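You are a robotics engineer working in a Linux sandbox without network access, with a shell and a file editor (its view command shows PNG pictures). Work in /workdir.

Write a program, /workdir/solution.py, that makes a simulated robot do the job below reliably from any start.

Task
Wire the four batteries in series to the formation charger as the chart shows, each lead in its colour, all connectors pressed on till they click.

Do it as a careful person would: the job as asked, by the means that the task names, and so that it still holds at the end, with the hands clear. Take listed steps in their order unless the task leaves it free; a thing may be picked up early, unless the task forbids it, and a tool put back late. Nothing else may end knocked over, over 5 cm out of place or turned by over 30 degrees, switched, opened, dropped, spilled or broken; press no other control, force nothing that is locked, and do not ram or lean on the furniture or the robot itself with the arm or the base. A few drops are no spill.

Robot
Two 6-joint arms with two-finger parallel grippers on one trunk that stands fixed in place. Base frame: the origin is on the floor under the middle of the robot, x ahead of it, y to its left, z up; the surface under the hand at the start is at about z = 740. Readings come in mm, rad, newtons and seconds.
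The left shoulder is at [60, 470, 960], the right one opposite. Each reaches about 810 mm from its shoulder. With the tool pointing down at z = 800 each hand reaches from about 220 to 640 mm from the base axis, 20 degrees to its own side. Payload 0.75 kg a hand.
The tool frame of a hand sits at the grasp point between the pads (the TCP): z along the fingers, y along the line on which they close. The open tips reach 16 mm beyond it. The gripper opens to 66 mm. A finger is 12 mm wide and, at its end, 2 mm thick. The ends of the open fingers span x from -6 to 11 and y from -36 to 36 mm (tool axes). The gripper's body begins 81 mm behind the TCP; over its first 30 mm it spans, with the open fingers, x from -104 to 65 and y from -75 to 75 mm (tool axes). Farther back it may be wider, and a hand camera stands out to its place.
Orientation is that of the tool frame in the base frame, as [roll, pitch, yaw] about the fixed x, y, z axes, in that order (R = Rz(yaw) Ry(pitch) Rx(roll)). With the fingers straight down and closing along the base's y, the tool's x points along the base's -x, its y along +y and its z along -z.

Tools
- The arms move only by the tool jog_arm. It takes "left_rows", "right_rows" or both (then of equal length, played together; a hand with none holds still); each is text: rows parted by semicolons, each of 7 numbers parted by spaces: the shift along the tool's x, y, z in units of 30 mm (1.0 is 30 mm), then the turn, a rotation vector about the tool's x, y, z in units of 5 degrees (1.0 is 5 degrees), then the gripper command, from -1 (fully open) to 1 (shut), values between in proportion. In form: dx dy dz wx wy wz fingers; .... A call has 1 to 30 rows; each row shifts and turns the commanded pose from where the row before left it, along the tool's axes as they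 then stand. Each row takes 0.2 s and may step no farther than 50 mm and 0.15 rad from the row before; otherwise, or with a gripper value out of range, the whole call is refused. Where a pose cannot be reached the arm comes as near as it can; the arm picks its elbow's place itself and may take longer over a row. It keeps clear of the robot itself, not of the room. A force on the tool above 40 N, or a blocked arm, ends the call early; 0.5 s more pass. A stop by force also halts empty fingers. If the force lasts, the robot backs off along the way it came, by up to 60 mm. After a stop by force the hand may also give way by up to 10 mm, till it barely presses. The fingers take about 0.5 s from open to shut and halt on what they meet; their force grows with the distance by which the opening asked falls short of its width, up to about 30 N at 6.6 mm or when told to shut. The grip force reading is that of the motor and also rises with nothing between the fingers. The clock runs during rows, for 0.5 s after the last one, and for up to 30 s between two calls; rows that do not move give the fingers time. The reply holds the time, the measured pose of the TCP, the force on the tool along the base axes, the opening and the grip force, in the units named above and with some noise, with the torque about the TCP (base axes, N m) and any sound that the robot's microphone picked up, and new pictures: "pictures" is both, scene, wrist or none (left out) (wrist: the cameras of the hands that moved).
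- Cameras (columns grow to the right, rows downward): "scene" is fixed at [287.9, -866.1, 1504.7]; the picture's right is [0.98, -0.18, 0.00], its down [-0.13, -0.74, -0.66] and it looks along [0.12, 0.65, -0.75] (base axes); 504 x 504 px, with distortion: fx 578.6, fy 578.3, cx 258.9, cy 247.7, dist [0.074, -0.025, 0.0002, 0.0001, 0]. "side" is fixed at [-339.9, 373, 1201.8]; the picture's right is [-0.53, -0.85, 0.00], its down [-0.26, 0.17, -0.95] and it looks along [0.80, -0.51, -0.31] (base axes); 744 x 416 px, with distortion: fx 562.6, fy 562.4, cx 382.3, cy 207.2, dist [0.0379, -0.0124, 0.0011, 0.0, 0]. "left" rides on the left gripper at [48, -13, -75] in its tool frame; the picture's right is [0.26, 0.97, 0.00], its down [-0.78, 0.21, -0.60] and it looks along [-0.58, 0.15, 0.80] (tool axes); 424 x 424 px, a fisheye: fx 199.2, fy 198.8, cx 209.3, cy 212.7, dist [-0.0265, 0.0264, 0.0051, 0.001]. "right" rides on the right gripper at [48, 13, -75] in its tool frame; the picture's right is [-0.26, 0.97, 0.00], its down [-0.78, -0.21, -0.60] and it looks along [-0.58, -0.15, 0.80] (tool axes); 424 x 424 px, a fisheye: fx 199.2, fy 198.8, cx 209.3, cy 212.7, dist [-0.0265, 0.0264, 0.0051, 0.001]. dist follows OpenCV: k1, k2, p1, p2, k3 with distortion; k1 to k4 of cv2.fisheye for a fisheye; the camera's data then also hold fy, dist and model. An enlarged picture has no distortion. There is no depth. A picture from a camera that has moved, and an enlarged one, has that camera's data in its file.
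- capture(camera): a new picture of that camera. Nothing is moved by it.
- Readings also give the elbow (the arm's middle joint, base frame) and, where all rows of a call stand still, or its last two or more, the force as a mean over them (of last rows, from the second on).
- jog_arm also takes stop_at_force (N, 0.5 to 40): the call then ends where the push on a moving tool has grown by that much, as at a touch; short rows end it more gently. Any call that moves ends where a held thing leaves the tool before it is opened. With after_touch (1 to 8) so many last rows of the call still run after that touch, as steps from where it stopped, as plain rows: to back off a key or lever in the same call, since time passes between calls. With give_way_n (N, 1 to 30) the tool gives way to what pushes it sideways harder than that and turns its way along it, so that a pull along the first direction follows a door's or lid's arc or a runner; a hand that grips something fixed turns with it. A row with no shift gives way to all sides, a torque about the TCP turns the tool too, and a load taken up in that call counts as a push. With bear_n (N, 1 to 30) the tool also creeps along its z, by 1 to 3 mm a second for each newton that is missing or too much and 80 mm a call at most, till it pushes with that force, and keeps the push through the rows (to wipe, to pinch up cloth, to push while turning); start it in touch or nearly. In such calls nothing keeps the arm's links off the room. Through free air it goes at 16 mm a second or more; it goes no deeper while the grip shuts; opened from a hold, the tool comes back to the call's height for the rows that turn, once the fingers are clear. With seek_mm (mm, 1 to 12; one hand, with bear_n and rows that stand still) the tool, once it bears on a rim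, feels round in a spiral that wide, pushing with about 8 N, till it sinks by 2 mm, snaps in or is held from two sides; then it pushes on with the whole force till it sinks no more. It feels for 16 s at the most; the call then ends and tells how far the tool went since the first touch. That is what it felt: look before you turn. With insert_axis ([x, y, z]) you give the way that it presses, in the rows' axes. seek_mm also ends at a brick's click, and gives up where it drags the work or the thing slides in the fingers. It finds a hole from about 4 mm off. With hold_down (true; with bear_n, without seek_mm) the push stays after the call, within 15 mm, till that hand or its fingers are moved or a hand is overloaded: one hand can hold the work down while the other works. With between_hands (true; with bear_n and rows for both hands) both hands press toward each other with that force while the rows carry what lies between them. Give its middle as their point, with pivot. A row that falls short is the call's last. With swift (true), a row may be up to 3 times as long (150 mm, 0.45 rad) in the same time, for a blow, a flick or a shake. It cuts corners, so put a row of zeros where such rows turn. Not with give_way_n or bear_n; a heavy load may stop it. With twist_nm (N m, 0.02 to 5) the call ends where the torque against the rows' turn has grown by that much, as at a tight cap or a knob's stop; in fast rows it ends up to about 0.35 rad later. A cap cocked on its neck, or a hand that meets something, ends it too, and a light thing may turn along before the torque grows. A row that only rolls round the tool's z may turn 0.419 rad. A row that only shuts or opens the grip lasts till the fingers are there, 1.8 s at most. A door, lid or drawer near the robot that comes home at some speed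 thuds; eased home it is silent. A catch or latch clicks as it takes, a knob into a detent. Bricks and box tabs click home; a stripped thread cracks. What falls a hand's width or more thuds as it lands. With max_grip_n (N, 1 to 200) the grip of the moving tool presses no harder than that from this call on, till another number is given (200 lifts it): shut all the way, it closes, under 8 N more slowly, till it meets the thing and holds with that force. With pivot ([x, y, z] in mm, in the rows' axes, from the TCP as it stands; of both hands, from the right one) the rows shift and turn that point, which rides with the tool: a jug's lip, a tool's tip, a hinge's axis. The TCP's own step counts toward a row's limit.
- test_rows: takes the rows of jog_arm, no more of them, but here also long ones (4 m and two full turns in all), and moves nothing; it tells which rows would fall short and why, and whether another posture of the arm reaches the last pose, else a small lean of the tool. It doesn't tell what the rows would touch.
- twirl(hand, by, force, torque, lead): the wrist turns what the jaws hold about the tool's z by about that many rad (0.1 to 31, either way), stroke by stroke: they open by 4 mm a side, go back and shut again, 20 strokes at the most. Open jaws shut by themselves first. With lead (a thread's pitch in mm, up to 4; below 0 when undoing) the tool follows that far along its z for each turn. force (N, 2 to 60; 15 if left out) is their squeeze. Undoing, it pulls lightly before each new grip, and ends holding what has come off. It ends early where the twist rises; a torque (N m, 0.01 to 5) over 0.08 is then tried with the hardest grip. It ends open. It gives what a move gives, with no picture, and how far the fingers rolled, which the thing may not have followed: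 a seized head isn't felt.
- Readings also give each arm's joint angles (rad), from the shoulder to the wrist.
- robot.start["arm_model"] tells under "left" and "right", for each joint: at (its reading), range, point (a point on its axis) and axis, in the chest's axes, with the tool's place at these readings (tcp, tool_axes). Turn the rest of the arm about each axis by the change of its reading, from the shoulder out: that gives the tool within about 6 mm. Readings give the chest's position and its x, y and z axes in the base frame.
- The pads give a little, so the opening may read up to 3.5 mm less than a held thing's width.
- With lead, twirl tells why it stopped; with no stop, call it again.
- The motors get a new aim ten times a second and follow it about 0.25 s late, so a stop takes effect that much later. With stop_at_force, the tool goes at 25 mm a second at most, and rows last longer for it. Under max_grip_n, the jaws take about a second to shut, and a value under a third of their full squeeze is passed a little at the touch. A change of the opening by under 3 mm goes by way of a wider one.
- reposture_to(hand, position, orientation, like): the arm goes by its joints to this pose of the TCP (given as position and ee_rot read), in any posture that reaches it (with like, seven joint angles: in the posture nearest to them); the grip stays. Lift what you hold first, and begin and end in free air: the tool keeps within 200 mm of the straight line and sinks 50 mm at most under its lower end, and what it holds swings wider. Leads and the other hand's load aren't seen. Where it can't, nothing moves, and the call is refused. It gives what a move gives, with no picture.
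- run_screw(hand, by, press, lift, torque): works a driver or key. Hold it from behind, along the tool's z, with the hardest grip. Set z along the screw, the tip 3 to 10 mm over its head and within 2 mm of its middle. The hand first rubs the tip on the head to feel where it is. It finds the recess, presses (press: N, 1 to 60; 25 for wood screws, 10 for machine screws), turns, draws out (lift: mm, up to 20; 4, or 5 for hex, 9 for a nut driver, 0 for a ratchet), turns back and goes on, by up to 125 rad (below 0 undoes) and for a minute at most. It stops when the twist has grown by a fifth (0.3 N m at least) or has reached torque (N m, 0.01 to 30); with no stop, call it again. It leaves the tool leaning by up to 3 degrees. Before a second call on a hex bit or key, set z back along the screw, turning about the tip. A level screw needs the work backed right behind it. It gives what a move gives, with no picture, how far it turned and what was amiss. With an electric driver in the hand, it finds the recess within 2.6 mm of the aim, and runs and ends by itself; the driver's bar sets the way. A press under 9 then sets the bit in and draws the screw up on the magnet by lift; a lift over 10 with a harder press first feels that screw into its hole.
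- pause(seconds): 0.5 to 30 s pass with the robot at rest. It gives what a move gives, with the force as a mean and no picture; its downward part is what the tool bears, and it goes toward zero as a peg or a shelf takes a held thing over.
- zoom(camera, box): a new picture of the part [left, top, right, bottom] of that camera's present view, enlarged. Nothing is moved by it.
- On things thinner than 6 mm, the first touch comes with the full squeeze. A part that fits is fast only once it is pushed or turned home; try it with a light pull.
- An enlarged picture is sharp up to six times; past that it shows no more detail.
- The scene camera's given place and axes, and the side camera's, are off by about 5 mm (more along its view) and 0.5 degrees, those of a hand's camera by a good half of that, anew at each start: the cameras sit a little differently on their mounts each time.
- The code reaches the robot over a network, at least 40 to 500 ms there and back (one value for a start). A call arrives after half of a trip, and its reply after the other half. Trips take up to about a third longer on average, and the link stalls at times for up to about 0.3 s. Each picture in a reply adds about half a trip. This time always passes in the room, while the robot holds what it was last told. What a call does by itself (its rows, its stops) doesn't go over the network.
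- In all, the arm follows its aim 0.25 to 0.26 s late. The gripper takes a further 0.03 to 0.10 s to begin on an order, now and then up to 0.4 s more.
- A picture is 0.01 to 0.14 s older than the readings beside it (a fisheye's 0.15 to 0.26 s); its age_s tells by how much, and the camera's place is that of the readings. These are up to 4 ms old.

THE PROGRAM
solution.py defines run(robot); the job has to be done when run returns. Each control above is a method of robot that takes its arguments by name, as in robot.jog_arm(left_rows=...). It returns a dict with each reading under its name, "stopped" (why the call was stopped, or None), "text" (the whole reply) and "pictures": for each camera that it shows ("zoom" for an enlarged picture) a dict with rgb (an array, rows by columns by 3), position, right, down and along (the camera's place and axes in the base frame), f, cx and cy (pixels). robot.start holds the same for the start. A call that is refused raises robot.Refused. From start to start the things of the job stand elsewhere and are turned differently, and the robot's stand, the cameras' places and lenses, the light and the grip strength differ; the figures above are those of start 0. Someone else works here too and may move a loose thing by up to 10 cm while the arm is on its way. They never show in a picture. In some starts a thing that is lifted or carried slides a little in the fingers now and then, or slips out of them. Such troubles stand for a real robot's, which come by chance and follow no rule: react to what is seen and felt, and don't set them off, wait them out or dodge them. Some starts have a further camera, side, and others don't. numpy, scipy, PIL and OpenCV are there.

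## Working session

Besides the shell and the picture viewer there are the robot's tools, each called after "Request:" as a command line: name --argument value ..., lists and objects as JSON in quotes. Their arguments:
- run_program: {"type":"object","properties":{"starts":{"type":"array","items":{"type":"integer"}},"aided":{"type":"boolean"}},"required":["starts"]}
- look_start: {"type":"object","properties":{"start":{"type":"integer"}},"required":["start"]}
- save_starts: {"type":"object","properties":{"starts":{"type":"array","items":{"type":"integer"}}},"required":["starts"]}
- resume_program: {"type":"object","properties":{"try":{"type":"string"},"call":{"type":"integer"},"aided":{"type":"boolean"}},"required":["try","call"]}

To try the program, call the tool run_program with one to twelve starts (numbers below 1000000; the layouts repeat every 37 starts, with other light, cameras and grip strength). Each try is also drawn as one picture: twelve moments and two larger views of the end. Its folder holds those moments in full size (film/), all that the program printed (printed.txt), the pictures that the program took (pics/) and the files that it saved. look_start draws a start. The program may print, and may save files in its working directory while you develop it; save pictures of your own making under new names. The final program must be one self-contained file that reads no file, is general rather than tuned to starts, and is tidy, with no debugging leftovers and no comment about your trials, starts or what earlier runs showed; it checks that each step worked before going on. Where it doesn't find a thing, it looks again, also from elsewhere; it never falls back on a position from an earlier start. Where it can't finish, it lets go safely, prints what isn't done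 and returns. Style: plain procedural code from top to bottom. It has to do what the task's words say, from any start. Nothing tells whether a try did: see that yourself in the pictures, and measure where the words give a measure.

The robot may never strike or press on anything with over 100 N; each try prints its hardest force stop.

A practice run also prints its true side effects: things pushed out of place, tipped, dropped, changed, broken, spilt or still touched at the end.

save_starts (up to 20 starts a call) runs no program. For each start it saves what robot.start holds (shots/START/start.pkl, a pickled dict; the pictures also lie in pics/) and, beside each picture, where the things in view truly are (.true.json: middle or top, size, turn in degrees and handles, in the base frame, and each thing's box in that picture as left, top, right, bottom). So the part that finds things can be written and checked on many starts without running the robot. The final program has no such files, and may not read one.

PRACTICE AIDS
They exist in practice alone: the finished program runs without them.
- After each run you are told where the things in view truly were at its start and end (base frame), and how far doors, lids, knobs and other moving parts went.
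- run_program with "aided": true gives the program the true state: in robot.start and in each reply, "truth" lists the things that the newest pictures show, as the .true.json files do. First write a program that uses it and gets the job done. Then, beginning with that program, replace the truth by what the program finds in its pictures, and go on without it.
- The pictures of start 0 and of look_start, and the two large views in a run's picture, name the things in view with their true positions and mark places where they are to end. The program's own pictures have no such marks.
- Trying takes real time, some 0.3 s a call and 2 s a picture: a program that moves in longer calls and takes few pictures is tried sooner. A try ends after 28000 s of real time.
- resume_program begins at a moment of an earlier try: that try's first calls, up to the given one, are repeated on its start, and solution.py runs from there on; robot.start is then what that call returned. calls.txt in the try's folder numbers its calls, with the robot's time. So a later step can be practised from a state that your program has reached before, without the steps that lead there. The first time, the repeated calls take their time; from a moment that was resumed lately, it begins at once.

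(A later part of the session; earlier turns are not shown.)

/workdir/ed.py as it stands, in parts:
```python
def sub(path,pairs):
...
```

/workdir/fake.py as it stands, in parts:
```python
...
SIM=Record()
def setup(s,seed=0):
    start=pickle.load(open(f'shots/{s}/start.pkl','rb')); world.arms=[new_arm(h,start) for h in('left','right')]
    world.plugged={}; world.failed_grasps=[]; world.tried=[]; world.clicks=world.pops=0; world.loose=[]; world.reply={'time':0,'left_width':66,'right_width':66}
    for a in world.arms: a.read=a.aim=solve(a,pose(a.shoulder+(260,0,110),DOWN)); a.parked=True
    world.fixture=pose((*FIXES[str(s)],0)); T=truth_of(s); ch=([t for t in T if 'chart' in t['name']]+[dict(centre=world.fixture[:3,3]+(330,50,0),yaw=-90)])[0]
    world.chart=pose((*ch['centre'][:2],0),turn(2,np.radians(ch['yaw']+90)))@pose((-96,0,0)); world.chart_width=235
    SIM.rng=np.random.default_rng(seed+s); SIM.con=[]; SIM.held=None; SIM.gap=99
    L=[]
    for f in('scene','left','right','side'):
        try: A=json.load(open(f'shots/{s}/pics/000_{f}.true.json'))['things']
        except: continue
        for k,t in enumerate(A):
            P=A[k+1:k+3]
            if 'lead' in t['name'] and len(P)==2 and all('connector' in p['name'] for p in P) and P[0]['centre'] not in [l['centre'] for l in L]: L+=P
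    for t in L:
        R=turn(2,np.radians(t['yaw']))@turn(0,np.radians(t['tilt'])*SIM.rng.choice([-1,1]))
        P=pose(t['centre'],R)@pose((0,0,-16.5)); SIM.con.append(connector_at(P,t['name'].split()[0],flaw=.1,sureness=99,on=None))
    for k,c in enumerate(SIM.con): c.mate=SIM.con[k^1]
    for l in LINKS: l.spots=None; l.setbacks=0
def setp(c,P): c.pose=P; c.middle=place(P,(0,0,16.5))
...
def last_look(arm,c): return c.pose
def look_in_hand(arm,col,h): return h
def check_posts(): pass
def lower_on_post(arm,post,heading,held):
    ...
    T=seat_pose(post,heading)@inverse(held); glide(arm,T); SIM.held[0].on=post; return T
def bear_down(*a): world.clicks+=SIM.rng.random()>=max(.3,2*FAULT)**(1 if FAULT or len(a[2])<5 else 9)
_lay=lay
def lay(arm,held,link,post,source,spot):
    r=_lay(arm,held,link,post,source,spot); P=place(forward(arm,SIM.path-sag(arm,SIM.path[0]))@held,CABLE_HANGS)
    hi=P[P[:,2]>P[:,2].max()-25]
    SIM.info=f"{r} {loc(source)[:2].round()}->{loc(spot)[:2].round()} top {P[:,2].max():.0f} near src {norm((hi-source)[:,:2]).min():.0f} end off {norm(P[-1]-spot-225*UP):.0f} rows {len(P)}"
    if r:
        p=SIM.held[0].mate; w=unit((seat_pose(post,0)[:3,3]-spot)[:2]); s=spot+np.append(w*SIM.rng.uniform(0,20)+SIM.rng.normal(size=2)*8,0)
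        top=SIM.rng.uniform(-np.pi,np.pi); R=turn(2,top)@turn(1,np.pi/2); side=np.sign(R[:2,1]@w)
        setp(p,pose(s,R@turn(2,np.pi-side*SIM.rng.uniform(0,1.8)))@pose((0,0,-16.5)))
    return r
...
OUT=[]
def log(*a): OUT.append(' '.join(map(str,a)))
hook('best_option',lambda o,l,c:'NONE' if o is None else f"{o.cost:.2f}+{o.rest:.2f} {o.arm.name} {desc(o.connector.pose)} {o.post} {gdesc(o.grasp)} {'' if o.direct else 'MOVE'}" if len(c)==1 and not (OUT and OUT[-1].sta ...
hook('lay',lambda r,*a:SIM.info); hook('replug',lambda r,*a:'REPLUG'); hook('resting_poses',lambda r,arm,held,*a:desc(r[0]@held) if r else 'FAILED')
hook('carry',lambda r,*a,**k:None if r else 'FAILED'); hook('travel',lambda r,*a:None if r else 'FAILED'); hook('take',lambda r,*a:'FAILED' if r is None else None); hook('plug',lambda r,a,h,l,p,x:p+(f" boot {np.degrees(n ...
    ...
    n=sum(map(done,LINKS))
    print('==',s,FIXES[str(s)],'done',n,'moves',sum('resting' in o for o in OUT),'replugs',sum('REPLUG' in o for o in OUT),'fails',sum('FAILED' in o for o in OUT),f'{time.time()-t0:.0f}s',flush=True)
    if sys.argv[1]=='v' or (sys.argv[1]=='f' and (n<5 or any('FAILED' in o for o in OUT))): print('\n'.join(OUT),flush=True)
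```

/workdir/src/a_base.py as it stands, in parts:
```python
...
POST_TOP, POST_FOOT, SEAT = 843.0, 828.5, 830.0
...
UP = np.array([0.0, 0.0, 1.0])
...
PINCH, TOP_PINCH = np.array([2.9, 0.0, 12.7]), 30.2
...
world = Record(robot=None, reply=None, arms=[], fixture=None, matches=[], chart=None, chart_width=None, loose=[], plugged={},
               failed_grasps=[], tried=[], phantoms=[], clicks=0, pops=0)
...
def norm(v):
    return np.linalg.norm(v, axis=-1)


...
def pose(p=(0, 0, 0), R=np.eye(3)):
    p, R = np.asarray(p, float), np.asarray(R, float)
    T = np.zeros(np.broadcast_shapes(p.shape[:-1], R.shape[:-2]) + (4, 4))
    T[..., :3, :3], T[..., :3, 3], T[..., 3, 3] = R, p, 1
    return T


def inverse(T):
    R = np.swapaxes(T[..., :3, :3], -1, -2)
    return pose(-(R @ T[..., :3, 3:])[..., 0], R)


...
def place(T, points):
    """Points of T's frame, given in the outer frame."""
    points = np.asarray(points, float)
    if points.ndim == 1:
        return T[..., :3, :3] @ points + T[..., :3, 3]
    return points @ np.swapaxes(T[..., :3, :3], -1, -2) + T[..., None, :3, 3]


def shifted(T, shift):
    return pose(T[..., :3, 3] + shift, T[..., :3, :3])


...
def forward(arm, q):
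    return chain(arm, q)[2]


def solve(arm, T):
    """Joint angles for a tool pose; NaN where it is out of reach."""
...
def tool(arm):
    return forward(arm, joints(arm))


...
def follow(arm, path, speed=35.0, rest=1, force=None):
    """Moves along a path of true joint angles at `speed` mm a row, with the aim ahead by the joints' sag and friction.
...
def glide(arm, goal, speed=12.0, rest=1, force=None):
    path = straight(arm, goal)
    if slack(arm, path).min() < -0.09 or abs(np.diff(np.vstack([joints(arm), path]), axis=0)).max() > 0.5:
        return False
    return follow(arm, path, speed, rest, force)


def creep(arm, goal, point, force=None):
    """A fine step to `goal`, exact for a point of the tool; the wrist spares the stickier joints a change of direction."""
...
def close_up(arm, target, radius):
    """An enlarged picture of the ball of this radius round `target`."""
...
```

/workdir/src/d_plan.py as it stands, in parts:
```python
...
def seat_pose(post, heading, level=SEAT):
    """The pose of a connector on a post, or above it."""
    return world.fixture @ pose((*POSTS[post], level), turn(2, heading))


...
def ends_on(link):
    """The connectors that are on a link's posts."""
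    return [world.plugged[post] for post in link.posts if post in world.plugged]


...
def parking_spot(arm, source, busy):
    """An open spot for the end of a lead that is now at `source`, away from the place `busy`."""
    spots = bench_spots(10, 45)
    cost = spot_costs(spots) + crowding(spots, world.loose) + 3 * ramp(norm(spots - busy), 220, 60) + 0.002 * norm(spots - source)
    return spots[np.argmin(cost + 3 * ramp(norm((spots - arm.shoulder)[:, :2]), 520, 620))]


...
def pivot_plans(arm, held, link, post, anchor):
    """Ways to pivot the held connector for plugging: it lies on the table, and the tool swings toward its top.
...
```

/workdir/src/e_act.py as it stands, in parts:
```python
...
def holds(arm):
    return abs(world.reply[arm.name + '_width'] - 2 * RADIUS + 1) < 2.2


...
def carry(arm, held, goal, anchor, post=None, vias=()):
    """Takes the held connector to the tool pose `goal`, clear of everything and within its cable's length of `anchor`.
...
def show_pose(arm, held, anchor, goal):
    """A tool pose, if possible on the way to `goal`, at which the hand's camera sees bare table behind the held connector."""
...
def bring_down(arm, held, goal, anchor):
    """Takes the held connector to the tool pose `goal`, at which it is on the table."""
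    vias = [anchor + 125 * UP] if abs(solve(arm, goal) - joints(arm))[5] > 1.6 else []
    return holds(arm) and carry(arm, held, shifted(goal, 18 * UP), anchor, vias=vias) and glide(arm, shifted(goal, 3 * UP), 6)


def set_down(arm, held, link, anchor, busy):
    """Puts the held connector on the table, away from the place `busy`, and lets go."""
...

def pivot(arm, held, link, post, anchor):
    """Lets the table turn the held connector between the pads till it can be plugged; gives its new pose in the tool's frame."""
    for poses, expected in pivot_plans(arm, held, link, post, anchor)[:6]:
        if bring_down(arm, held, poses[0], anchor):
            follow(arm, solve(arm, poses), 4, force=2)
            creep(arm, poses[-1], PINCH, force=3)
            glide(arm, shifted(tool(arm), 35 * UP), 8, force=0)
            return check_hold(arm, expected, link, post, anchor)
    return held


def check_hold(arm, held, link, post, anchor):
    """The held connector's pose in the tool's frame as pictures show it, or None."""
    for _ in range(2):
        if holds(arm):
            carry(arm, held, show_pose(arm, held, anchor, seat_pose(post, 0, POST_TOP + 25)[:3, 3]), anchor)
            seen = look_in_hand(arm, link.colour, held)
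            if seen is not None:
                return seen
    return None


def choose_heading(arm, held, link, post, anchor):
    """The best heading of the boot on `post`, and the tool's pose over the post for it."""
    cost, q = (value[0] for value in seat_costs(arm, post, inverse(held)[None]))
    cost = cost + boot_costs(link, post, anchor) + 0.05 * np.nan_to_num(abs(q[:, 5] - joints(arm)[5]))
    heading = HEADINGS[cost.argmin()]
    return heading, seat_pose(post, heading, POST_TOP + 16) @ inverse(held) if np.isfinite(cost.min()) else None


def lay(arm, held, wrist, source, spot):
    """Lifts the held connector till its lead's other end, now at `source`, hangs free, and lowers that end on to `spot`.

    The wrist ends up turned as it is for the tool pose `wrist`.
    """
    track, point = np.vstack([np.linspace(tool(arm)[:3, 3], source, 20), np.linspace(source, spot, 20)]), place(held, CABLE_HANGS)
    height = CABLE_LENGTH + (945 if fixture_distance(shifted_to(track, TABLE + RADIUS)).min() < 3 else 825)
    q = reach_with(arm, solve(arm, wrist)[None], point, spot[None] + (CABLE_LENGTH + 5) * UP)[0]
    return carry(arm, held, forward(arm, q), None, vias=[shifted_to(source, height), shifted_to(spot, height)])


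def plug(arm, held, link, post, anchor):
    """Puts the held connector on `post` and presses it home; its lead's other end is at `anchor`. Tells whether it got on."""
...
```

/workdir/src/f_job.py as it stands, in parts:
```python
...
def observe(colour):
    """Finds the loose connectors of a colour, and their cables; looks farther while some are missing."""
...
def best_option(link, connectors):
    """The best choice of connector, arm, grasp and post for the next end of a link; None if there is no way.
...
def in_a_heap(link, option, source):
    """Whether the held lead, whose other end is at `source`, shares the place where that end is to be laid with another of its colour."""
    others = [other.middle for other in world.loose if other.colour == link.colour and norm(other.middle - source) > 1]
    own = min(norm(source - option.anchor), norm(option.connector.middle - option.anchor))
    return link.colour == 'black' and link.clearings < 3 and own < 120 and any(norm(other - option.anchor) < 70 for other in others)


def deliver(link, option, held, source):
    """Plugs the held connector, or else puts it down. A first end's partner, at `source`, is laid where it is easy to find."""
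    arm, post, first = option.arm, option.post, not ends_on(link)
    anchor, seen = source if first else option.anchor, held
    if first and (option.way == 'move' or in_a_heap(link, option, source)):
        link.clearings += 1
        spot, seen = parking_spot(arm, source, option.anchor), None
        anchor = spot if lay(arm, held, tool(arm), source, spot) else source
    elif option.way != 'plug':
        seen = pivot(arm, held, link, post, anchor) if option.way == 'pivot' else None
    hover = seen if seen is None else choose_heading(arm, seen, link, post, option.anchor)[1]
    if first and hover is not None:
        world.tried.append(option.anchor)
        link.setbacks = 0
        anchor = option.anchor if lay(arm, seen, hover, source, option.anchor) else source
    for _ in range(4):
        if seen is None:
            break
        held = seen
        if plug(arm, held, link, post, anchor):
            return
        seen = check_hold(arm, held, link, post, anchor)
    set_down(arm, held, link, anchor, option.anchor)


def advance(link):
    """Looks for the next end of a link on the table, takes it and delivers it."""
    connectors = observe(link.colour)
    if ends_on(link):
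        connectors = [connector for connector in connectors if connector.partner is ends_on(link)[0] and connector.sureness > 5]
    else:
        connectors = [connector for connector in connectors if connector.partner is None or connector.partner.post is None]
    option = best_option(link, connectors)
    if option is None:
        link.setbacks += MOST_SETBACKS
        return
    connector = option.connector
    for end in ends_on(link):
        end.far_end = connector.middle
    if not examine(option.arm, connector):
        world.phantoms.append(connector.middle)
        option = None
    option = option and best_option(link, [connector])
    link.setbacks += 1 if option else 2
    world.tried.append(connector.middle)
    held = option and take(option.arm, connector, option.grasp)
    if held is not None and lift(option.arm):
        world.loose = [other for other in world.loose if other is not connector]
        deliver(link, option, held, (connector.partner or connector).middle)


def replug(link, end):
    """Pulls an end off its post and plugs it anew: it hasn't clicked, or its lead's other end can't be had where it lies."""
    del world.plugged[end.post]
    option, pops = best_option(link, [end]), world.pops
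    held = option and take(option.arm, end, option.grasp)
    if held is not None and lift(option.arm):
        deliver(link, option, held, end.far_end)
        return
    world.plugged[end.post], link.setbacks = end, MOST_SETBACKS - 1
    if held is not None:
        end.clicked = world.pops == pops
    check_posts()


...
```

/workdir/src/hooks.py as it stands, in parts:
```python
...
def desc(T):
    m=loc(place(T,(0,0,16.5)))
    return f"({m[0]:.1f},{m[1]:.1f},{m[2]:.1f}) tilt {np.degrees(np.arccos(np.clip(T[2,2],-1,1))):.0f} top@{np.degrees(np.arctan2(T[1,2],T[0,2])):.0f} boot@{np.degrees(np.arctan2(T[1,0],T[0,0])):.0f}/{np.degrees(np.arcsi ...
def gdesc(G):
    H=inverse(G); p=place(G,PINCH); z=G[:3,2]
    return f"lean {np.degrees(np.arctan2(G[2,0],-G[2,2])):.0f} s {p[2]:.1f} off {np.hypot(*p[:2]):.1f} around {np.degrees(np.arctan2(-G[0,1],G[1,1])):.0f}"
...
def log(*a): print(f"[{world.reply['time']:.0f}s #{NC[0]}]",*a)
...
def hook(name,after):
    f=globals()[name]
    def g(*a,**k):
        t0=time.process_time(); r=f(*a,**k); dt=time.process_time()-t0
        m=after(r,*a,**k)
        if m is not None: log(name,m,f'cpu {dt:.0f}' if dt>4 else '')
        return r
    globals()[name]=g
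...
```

```bash
cd /workdir; cat > /tmp/e4.py <<'EOF'
from ed import sub
sub('src/e_act.py',[
(("def pivot(","def choose_heading("),'''def pivot(arm, held, link, post, anchor):
    """Lets the table turn the held connector between the pads till it can be plugged; gives its new pose in the tool's frame."""
    for poses, expected in pivot_plans(arm, held, link, post, anchor)[:6]:
        if bring_down(arm, held, poses[0], anchor):
            follow(arm, solve(arm, poses), 4, force=2)
            creep(arm, poses[-1], PINCH, force=3)
            glide(arm, shifted(tool(arm), 35 * UP), 8, force=0)
            return check_hold(arm, expected, link, post, anchor)[0]
    return held


def check_hold(arm, held, link, post, anchor):
    """The held connector's pose in the tool's frame, and whether a picture bears it out."""
    if not holds(arm):
        return held, False
    carry(arm, held, show_pose(arm, held, anchor, seat_pose(post, 0, POST_TOP + 25)[:3, 3]), anchor)
    seen = look_in_hand(arm, link.colour, held)
    return (held, False) if seen is None else (seen, True)


'''),
("    return carry(arm, held, forward(arm, q), None, vias","    return holds(arm) and carry(arm, held, forward(arm, q), None, vias"),
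])
sub('src/f_job.py',[
("if other.colour == link.colour and norm(other.middle - source) > 1]","if other.colour == link.colour and other is not option.connector.partner]"),
(("def deliver(","def advance("),'''def deliver(link, option, held, source):
    """Plugs the held connector, or else puts it down. A first end's partner, at `source`, is laid where it is easy to find."""
    arm, post, first, go_on = option.arm, option.post, not ends_on(link), option.way != 'move'
    anchor = source if first else option.anchor
    if first and (not go_on or in_a_heap(link, option, source)):
        link.clearings += 1
        spot, go_on = parking_spot(arm, source, option.anchor), False
        anchor = spot if lay(arm, held, tool(arm), source, spot) else source
    if go_on and option.way == 'pivot':
        held = pivot(arm, held, link, post, anchor)
    hover = choose_heading(arm, held, link, post, option.anchor)[1]
    if go_on and first and hover is not None:
        world.tried.append(option.anchor)
        link.setbacks = 0
        anchor = option.anchor if lay(arm, held, hover, source, option.anchor) else source
    for _ in range(4):
        if go_on and hover is not None:
            if plug(arm, held, link, post, anchor):
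                return
            held, go_on = check_hold(arm, held, link, post, anchor)
    set_down(arm, held, link, anchor, option.anchor)


'''),
("""    del world.plugged[end.post]
    option, pops = best_option(link, [end]), world.pops
""","""    observe(link.colour)
    del world.plugged[end.post]
    option, pops = best_option(link, [end]), world.pops
"""),
("""        deliver(link, option, held, end.far_end)
""","""        deliver(link, option, held if end.clicked else check_hold(option.arm, held, link, end.post, end.far_end)[0], end.far_end)
"""),
])
sub('fake.py',[
("world.tried=[]; world.clicks","world.tried=[]; world.phantoms=[]; world.clicks"),
("l.setbacks=0","l.setbacks=l.clearings=0"),
("def look_in_hand(arm,col,h): return h","""def look_in_hand(arm,col,h):
    SIM.held=SIM.held[0],h,arm; return h"""),
("len(a[2])<5","a[2]<25"),
("def lay(arm,held,link,post,source,spot):\n    r=_lay(arm,held,link,post,source,spot)","def lay(arm,held,wrist,source,spot):\n    r=_lay(arm,held,wrist,source,spot)"),
("(seat_pose(post,0)[:3,3]-spot)","(world.fixture[:3,3]-spot)"),
("{'' if o.direct else 'MOVE'}","{o.way}"),
("hook('lay',lambda r,*a:SIM.info);","hook('lay',lambda r,*a:SIM.info); hook('pivot_plans',lambda r,*a:f\"{len(r)} \"+(f\"{gdesc(inverse(r[0][1]))} at {desc(r[0][0][-1]@r[0][1])}\" if r else 'FAILED'));"),
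("'replugs',","'pivots',sum('pivot_plans' in o for o in OUT),'replugs',"),
])
EOF
python3 /tmp/e4.py; ./build.sh; export OMP_NUM_THREADS=1; (timeout 500 python3 fake.py v 0 16 > /tmp/f1.txt 2>&1 &  timeout 500 python3 fake.py v 27 19 > /tmp/f2.txt 2>&1; wait); cat /tmp/f1.txt /tmp/f2.txt | cut -c1-200
```

```text
== 0 [425, -150] done 5 moves 0 pivots 0 replugs 0 fails 0 105s
best_option 0.14+1.14 left (13.0,382.0,756.0) tilt 0 top@0 boot@63/0 charger+ lean 0 s 11.0 off 0.0 around -158 plug cpu 5
lay True [115. 205.]->[-103.  385.] top 1173 near src 1 end off 4 rows 48 
plug charger+ boot 112 
best_option 2.71+0.00 left (-98.5,350.6,751.0) tilt 90 top@-168 boot@-78/15 A+ lean 63 s 30.2 off 0.0 around 75 plug 
plug A+ boot 60 
best_option 0.21+1.53 left (80.0,476.0,756.0) tilt 0 top@0 boot@8/0 charger- lean 12 s 11.0 off 0.0 around -8 plug 
lay True [ 42. 330.]->[ 57. 385.] top 1055 near src 2 end off 7 rows 33 
plug charger- boot 68 
best_option 1.64+0.00 left (49.9,370.0,751.0) tilt 90 top@67 boot@-23/23 D- lean 44 s 30.2 off 0.0 around -67 plug 
plug D- boot 150 
best_option 0.10+1.02 right (74.0,-415.0,756.0) tilt 0 top@0 boot@-162/0 C- lean 0 s 11.0 off 0.0 around 158 plug cpu 4
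lay True [-139. -389.]->[ 157. -195.] top 1044 near src 1 end off 7 rows 47 
plug C- boot -53 
best_option 1.37+0.00 right (154.9,-192.2,751.0) tilt 90 top@-98 boot@172/26 D+ lean 44 s 30.2 off 0.0 around -60 plug 
plug D+ boot -8 
best_option 0.10+1.13 right (54.0,-229.0,756.0) tilt 0 top@0 boot@169/0 B+ lean 0 s 11.0 off 0.0 around -173 plug cpu 5
lay True [-151. -273.]->[-123. -215.] top 1045 near src 0 end off 6 rows 30 
plug B+ boot -128 
best_option 1.80+0.00 right (-114.6,-207.0,751.0) tilt 90 top@-108 boot@-18/-7 A- lean -51 s 30.2 off 0.0 around -90 plug 
plug A- boot -135 
best_option 0.14+0.54 right (64.0,-281.0,756.0) tilt 0 top@0 boot@91/0 C+ lean 0 s 11.0 off 0.0 around -165 plug cpu 5
lay True [-141. -329.]->[  57. -295.] top 1048 near src 1 end off 5 rows 53 
plug C+ boot -98 
best_option 1.76+0.00 right (70.1,-278.6,751.0) tilt 90 top@103 boot@13/47 B- lean 70 s 30.2 off 0.0 around -38 plug 
plug B- boot -15 
== 16 [425, 0] done 5 moves 1 pivots 1 replugs 0 fails 0 102s
best_option 0.36+1.06 left (152.0,246.0,756.0) tilt 0 top@0 boot@-150/0 charger+ lean 0 s 11.0 off 0.0 around -22 plug cpu 5
lay True [154.  84.]->[-23. 385.] top 1171 near src 2 end off 10 rows 67 
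plug charger+ boot 90 
best_option 1.50+0.00 left (-28.4,382.4,751.0) tilt 90 top@69 boot@-21/-9 A+ lean 51 s 30.2 off 0.0 around -98 plug 
plug A+ boot 112 
best_option 0.15+1.15 left (-141.0,371.0,756.0) tilt 0 top@0 boot@93/0 charger- lean -12 s 11.0 off 0.0 around 158 plug cpu 5
lay True [ 64. 416.]->[ 97. 385.] top 1046 near src 3 end off 3 rows 28 
plug charger- boot 68 
best_option 3.10+0.00 left (97.4,384.3,751.0) tilt 90 top@-31 boot@-121/20 D- lean 63 s 30.2 off 0.0 around -75 plug 
plug D- boot 128 
best_option 2.31+1.87 right (148.0,-47.0,756.0) tilt 0 top@0 boot@30/0 C- lean -24 s 30.2 off 0.0 around 38 plug 
lay True [136.  34.]->[ 137. -205.] top 1057 near src 1 end off 6 rows 31 
plug C- boot -45 
best_option 7.43+0.00 right (132.1,-193.9,751.0) tilt 90 top@160 boot@70/50 D+ lean 90 s 5.5 off 0.0 around -53 move 
resting_poses (77.0,-195.0,753.0) tilt 90 top@150 boot@60/38 
best_option 5.97+0.00 right (77.0,-194.9,753.0) tilt 90 top@150 boot@60/38 D+ lean 90 s 5.5 off 0.0 around -83 pivot 
pivot_plans 22 lean 63 s 5.6 off 0.1 around -82 at (137.0,-185.0,751.0) tilt 90 top@-120 boot@150/8 
plug D+ boot -98 
best_option 0.18+1.09 right (64.0,-285.0,756.0) tilt 0 top@0 boot@74/0 B+ lean 0 s 11.0 off 0.0 around -158 plug 
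lay True [-141. -329.]->[-123. -215.] top 1052 near src 2 end off 5 rows 44 
plug B+ boot -128 
best_option 2.72+0.00 right (-122.2,-204.2,751.0) tilt 90 top@-129 boot@141/-1 A- lean -80 s 30.2 off 0.0 around 82 plug 
plug A- boot -83 
best_option 0.01+0.66 right (121.0,-434.0,756.0) tilt 0 top@0 boot@-123/0 C+ lean 0 s 11.0 off 0.0 around 165 plug cpu 4
lay True [  95. -397.]->[  17. -295.] top 1053 near src 4 end off 4 rows 27 
plug C+ boot -98 
best_option 2.14+0.00 right (16.1,-288.3,751.0) tilt 90 top@-159 boot@111/7 B- lean -80 s 30.2 off 0.0 around 105 plug 
plug B- boot 23 
== 27 [525, 0] done 5 moves 1 pivots 1 replugs 0 fails 0 89s
best_option 0.32+1.37 left (64.0,416.0,756.0) tilt 0 top@0 boot@-92/0 charger- lean -12 s 11.0 off 0.0 around -158 plug 
lay True [-142.  372.]->[-23. 375.] top 1045 near src 1 end off 9 rows 45 
plug charger- boot 112 
best_option 1.85+0.00 left (-32.1,352.2,751.0) tilt 90 top@147 boot@-123/59 D- lean 44 s 30.2 off 0.0 around 38 plug 
plug D- boot 135 
best_option 0.11+0.84 left (54.0,361.0,756.0) tilt 0 top@0 boot@128/0 charger+ lean 12 s 11.0 off 0.0 around -0 plug cpu 5
lay True [-151.  317.]->[-103.  385.] top 1045 near src 1 end off 8 rows 26 
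plug charger+ boot 112 
best_option 1.41+0.00 left (-91.1,351.8,751.0) tilt 90 top@140 boot@-130/-10 A+ lean 70 s 8.0 off 0.0 around 112 plug 
plug A+ boot 105 
best_option 0.45+1.87 right (54.0,-229.0,756.0) tilt 0 top@0 boot@-98/0 C- lean 35 s 11.0 off 0.0 around -15 plug 
lay True [-152. -274.]->[ -73. -405.] top 1045 near src 5 end off 10 rows 28 
resting_poses (-113.0,-295.0,759.4) tilt 5 top@105 boot@-60/5 
best_option 0.46+2.32 right (-113.0,-295.0,759.3) tilt 5 top@105 boot@-60/5 C- lean 35 s 11.0 off 0.0 around -15 plug 
lay True [ -74. -392.]->[  37. -215.] top 1055 near src 1 end off 4 rows 37 
plug C- boot -98 
best_option 2.11+0.00 right (32.4,-213.7,751.0) tilt 90 top@103 boot@13/80 D+ lean -90 s 8.0 off 0.0 around 172 pivot 
pivot_plans 40 lean -51 s 8.0 off 0.1 around 173 at (27.0,-205.0,751.0) tilt 90 top@-105 boot@165/83 
plug D+ boot -142 
best_option 0.16+0.79 right (53.0,-339.0,756.0) tilt 0 top@0 boot@135/0 B+ lean -12 s 11.0 off 0.0 around 158 plug 
lay True [-151. -383.]->[-123. -215.] top 1052 near src 2 end off 7 rows 38 
plug B+ boot -128 
best_option 3.28+0.00 right (-96.0,-197.9,751.0) tilt 90 top@6 boot@96/31 A- lean -63 s 30.2 off 0.0 around -105 plug 
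plug A- boot -173 
best_option 0.70+0.82 right (-43.0,-184.0,756.0) tilt 0 top@0 boot@-169/0 B- lean 0 s 30.2 off 0.0 around 53 plug 
lay True [  82. -172.]->[-113. -285.] top 1057 near src 3 end off 5 rows 37 
plug B- boot -112 
best_option 1.80+0.00 right (-125.5,-258.9,751.0) tilt 90 top@179 boot@89/10 C+ lean 44 s 30.2 off 0.0 around -75 plug 
plug C+ boot -98 
== 19 [425, -200] done 5 moves 0 pivots 1 replugs 0 fails 4 102s
best_option 0.66+1.46 left (149.0,366.0,756.0) tilt 0 top@0 boot@-128/0 charger- lean 12 s 14.0 off 0.0 around -22 plug 
lay True [119. 172.]->[-23. 375.] top 1170 near src 33 end off 6 rows 59 
plug charger- boot 128 
best_option 2.02+0.00 left (-17.6,359.2,751.0) tilt 90 top@41 boot@-49/16 D- lean 44 s 30.2 off 0.0 around -83 plug 
plug D- boot 172 
best_option 0.19+1.17 left (53.0,361.0,756.0) tilt 0 top@0 boot@-110/0 charger+ lean -12 s 11.0 off 0.0 around 23 plug 
lay True [-151.  316.]->[-103.  385.] top 1049 near src 1 end off 6 rows 39 
glide FAILED 
glide FAILED 
plug charger+ boot 128 
best_option 5.47+0.00 left (-112.6,367.9,751.0) tilt 90 top@-47 boot@-137/23 A+ lean -90 s 5.5 off 0.0 around 98 pivot 
pivot_plans 18 lean -70 s 5.5 off 0.0 around 98 at (-133.0,365.0,751.0) tilt 90 top@45 boot@-45/8 
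plug A+ boot -128 
best_option 0.09+0.95 right (53.0,-338.0,756.0) tilt 0 top@0 boot@-128/0 C- lean 0 s 11.0 off 0.0 around 23 plug cpu 5
lay True [-151. -383.]->[ 137. -205.] top 1050 near src 1 end off 7 rows 42 
plug C- boot -60 
best_option 1.03+0.00 right (134.6,-198.1,751.0) tilt 90 top@-145 boot@125/84 D+ lean 44 s 11.0 off 0.0 around -8 plug 
glide FAILED 
glide FAILED 
plug D+ boot -30 
best_option 0.38+1.24 right (-148.0,-73.0,756.0) tilt 0 top@0 boot@99/0 B+ lean 0 s 11.0 off 0.0 around 23 plug cpu 4
lay True [-112.  -23.]->[-123. -215.] top 1055 near src 1 end off 4 rows 55 
plug B+ boot -120 
best_option 2.35+0.00 right (-113.4,-221.3,751.0) tilt 90 top@63 boot@-27/-6 A- lean -80 s 30.2 off 0.0 around 90 plug 
plug A- boot -128 
best_option 0.01+0.54 right (64.0,-284.0,756.0) tilt 0 top@0 boot@-128/0 C+ lean 0 s 11.0 off 0.0 around 158 plug cpu 5
lay True [-141. -328.]->[  57. -295.] top 1052 near src 2 end off 6 rows 33 
plug C+ boot -98 
best_option 1.30+0.00 right (50.0,-303.8,751.0) tilt 90 top@6 boot@96/40 B- lean -57 s 30.2 off 0.0 around -135 plug 
plug B- boot -75 
```

```bash
cd /workdir; cat > src/x2.py <<'EOF'
exec(open('/workdir/src/hooks.py').read())
LIMIT=760
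_bo=best_option
def best_option(link,cs):
    global PIVOT_COST
    PIVOT_COST=-2.5 if cs and abs(cs[0].pose[2,2])<0.7 else 1.2
    return _bo(link,cs)
_bd=bring_down
def bring_down(arm,held,goal,anchor):
    r=_bd(arm,held,goal,anchor); log('bring_down',r,(tool(arm)[:3,3]-goal[:3,3]).round(1)); return r
_cr=creep
def creep(arm,goal,point,force=None):
    e=(place(tool(arm),point)-place(goal,point)).round(1); r=_cr(arm,goal,point,force)
    if force==3:
        log('pivot end',e,(place(tool(arm),point)-place(goal,point)).round(1),'ang',np.degrees(Rotation.from_matrix(goal[:3,:3].T@tool(arm)[:3,:3]).as_rotvec()).round(1),world.reply[arm.name+'_ft_force'],world.reply[arm.name+'_width'])
        close_up(arm,place(tool(arm),PINCH),45)
    return r
EOF
cat src/hooks.py src/x2.py | grep -v "^exec(open" > src/x2full.py; mv src/x2full.py src/x2.py; ls src; ./build.sh x2.py
```

```text
a_base.py
b_air.py
b_cal.py
c_see.py
d_plan.py
dev.py
e_act.py
exp.py
f_job.py
hooks.py
x1.py
x2.py
z_run.py
```

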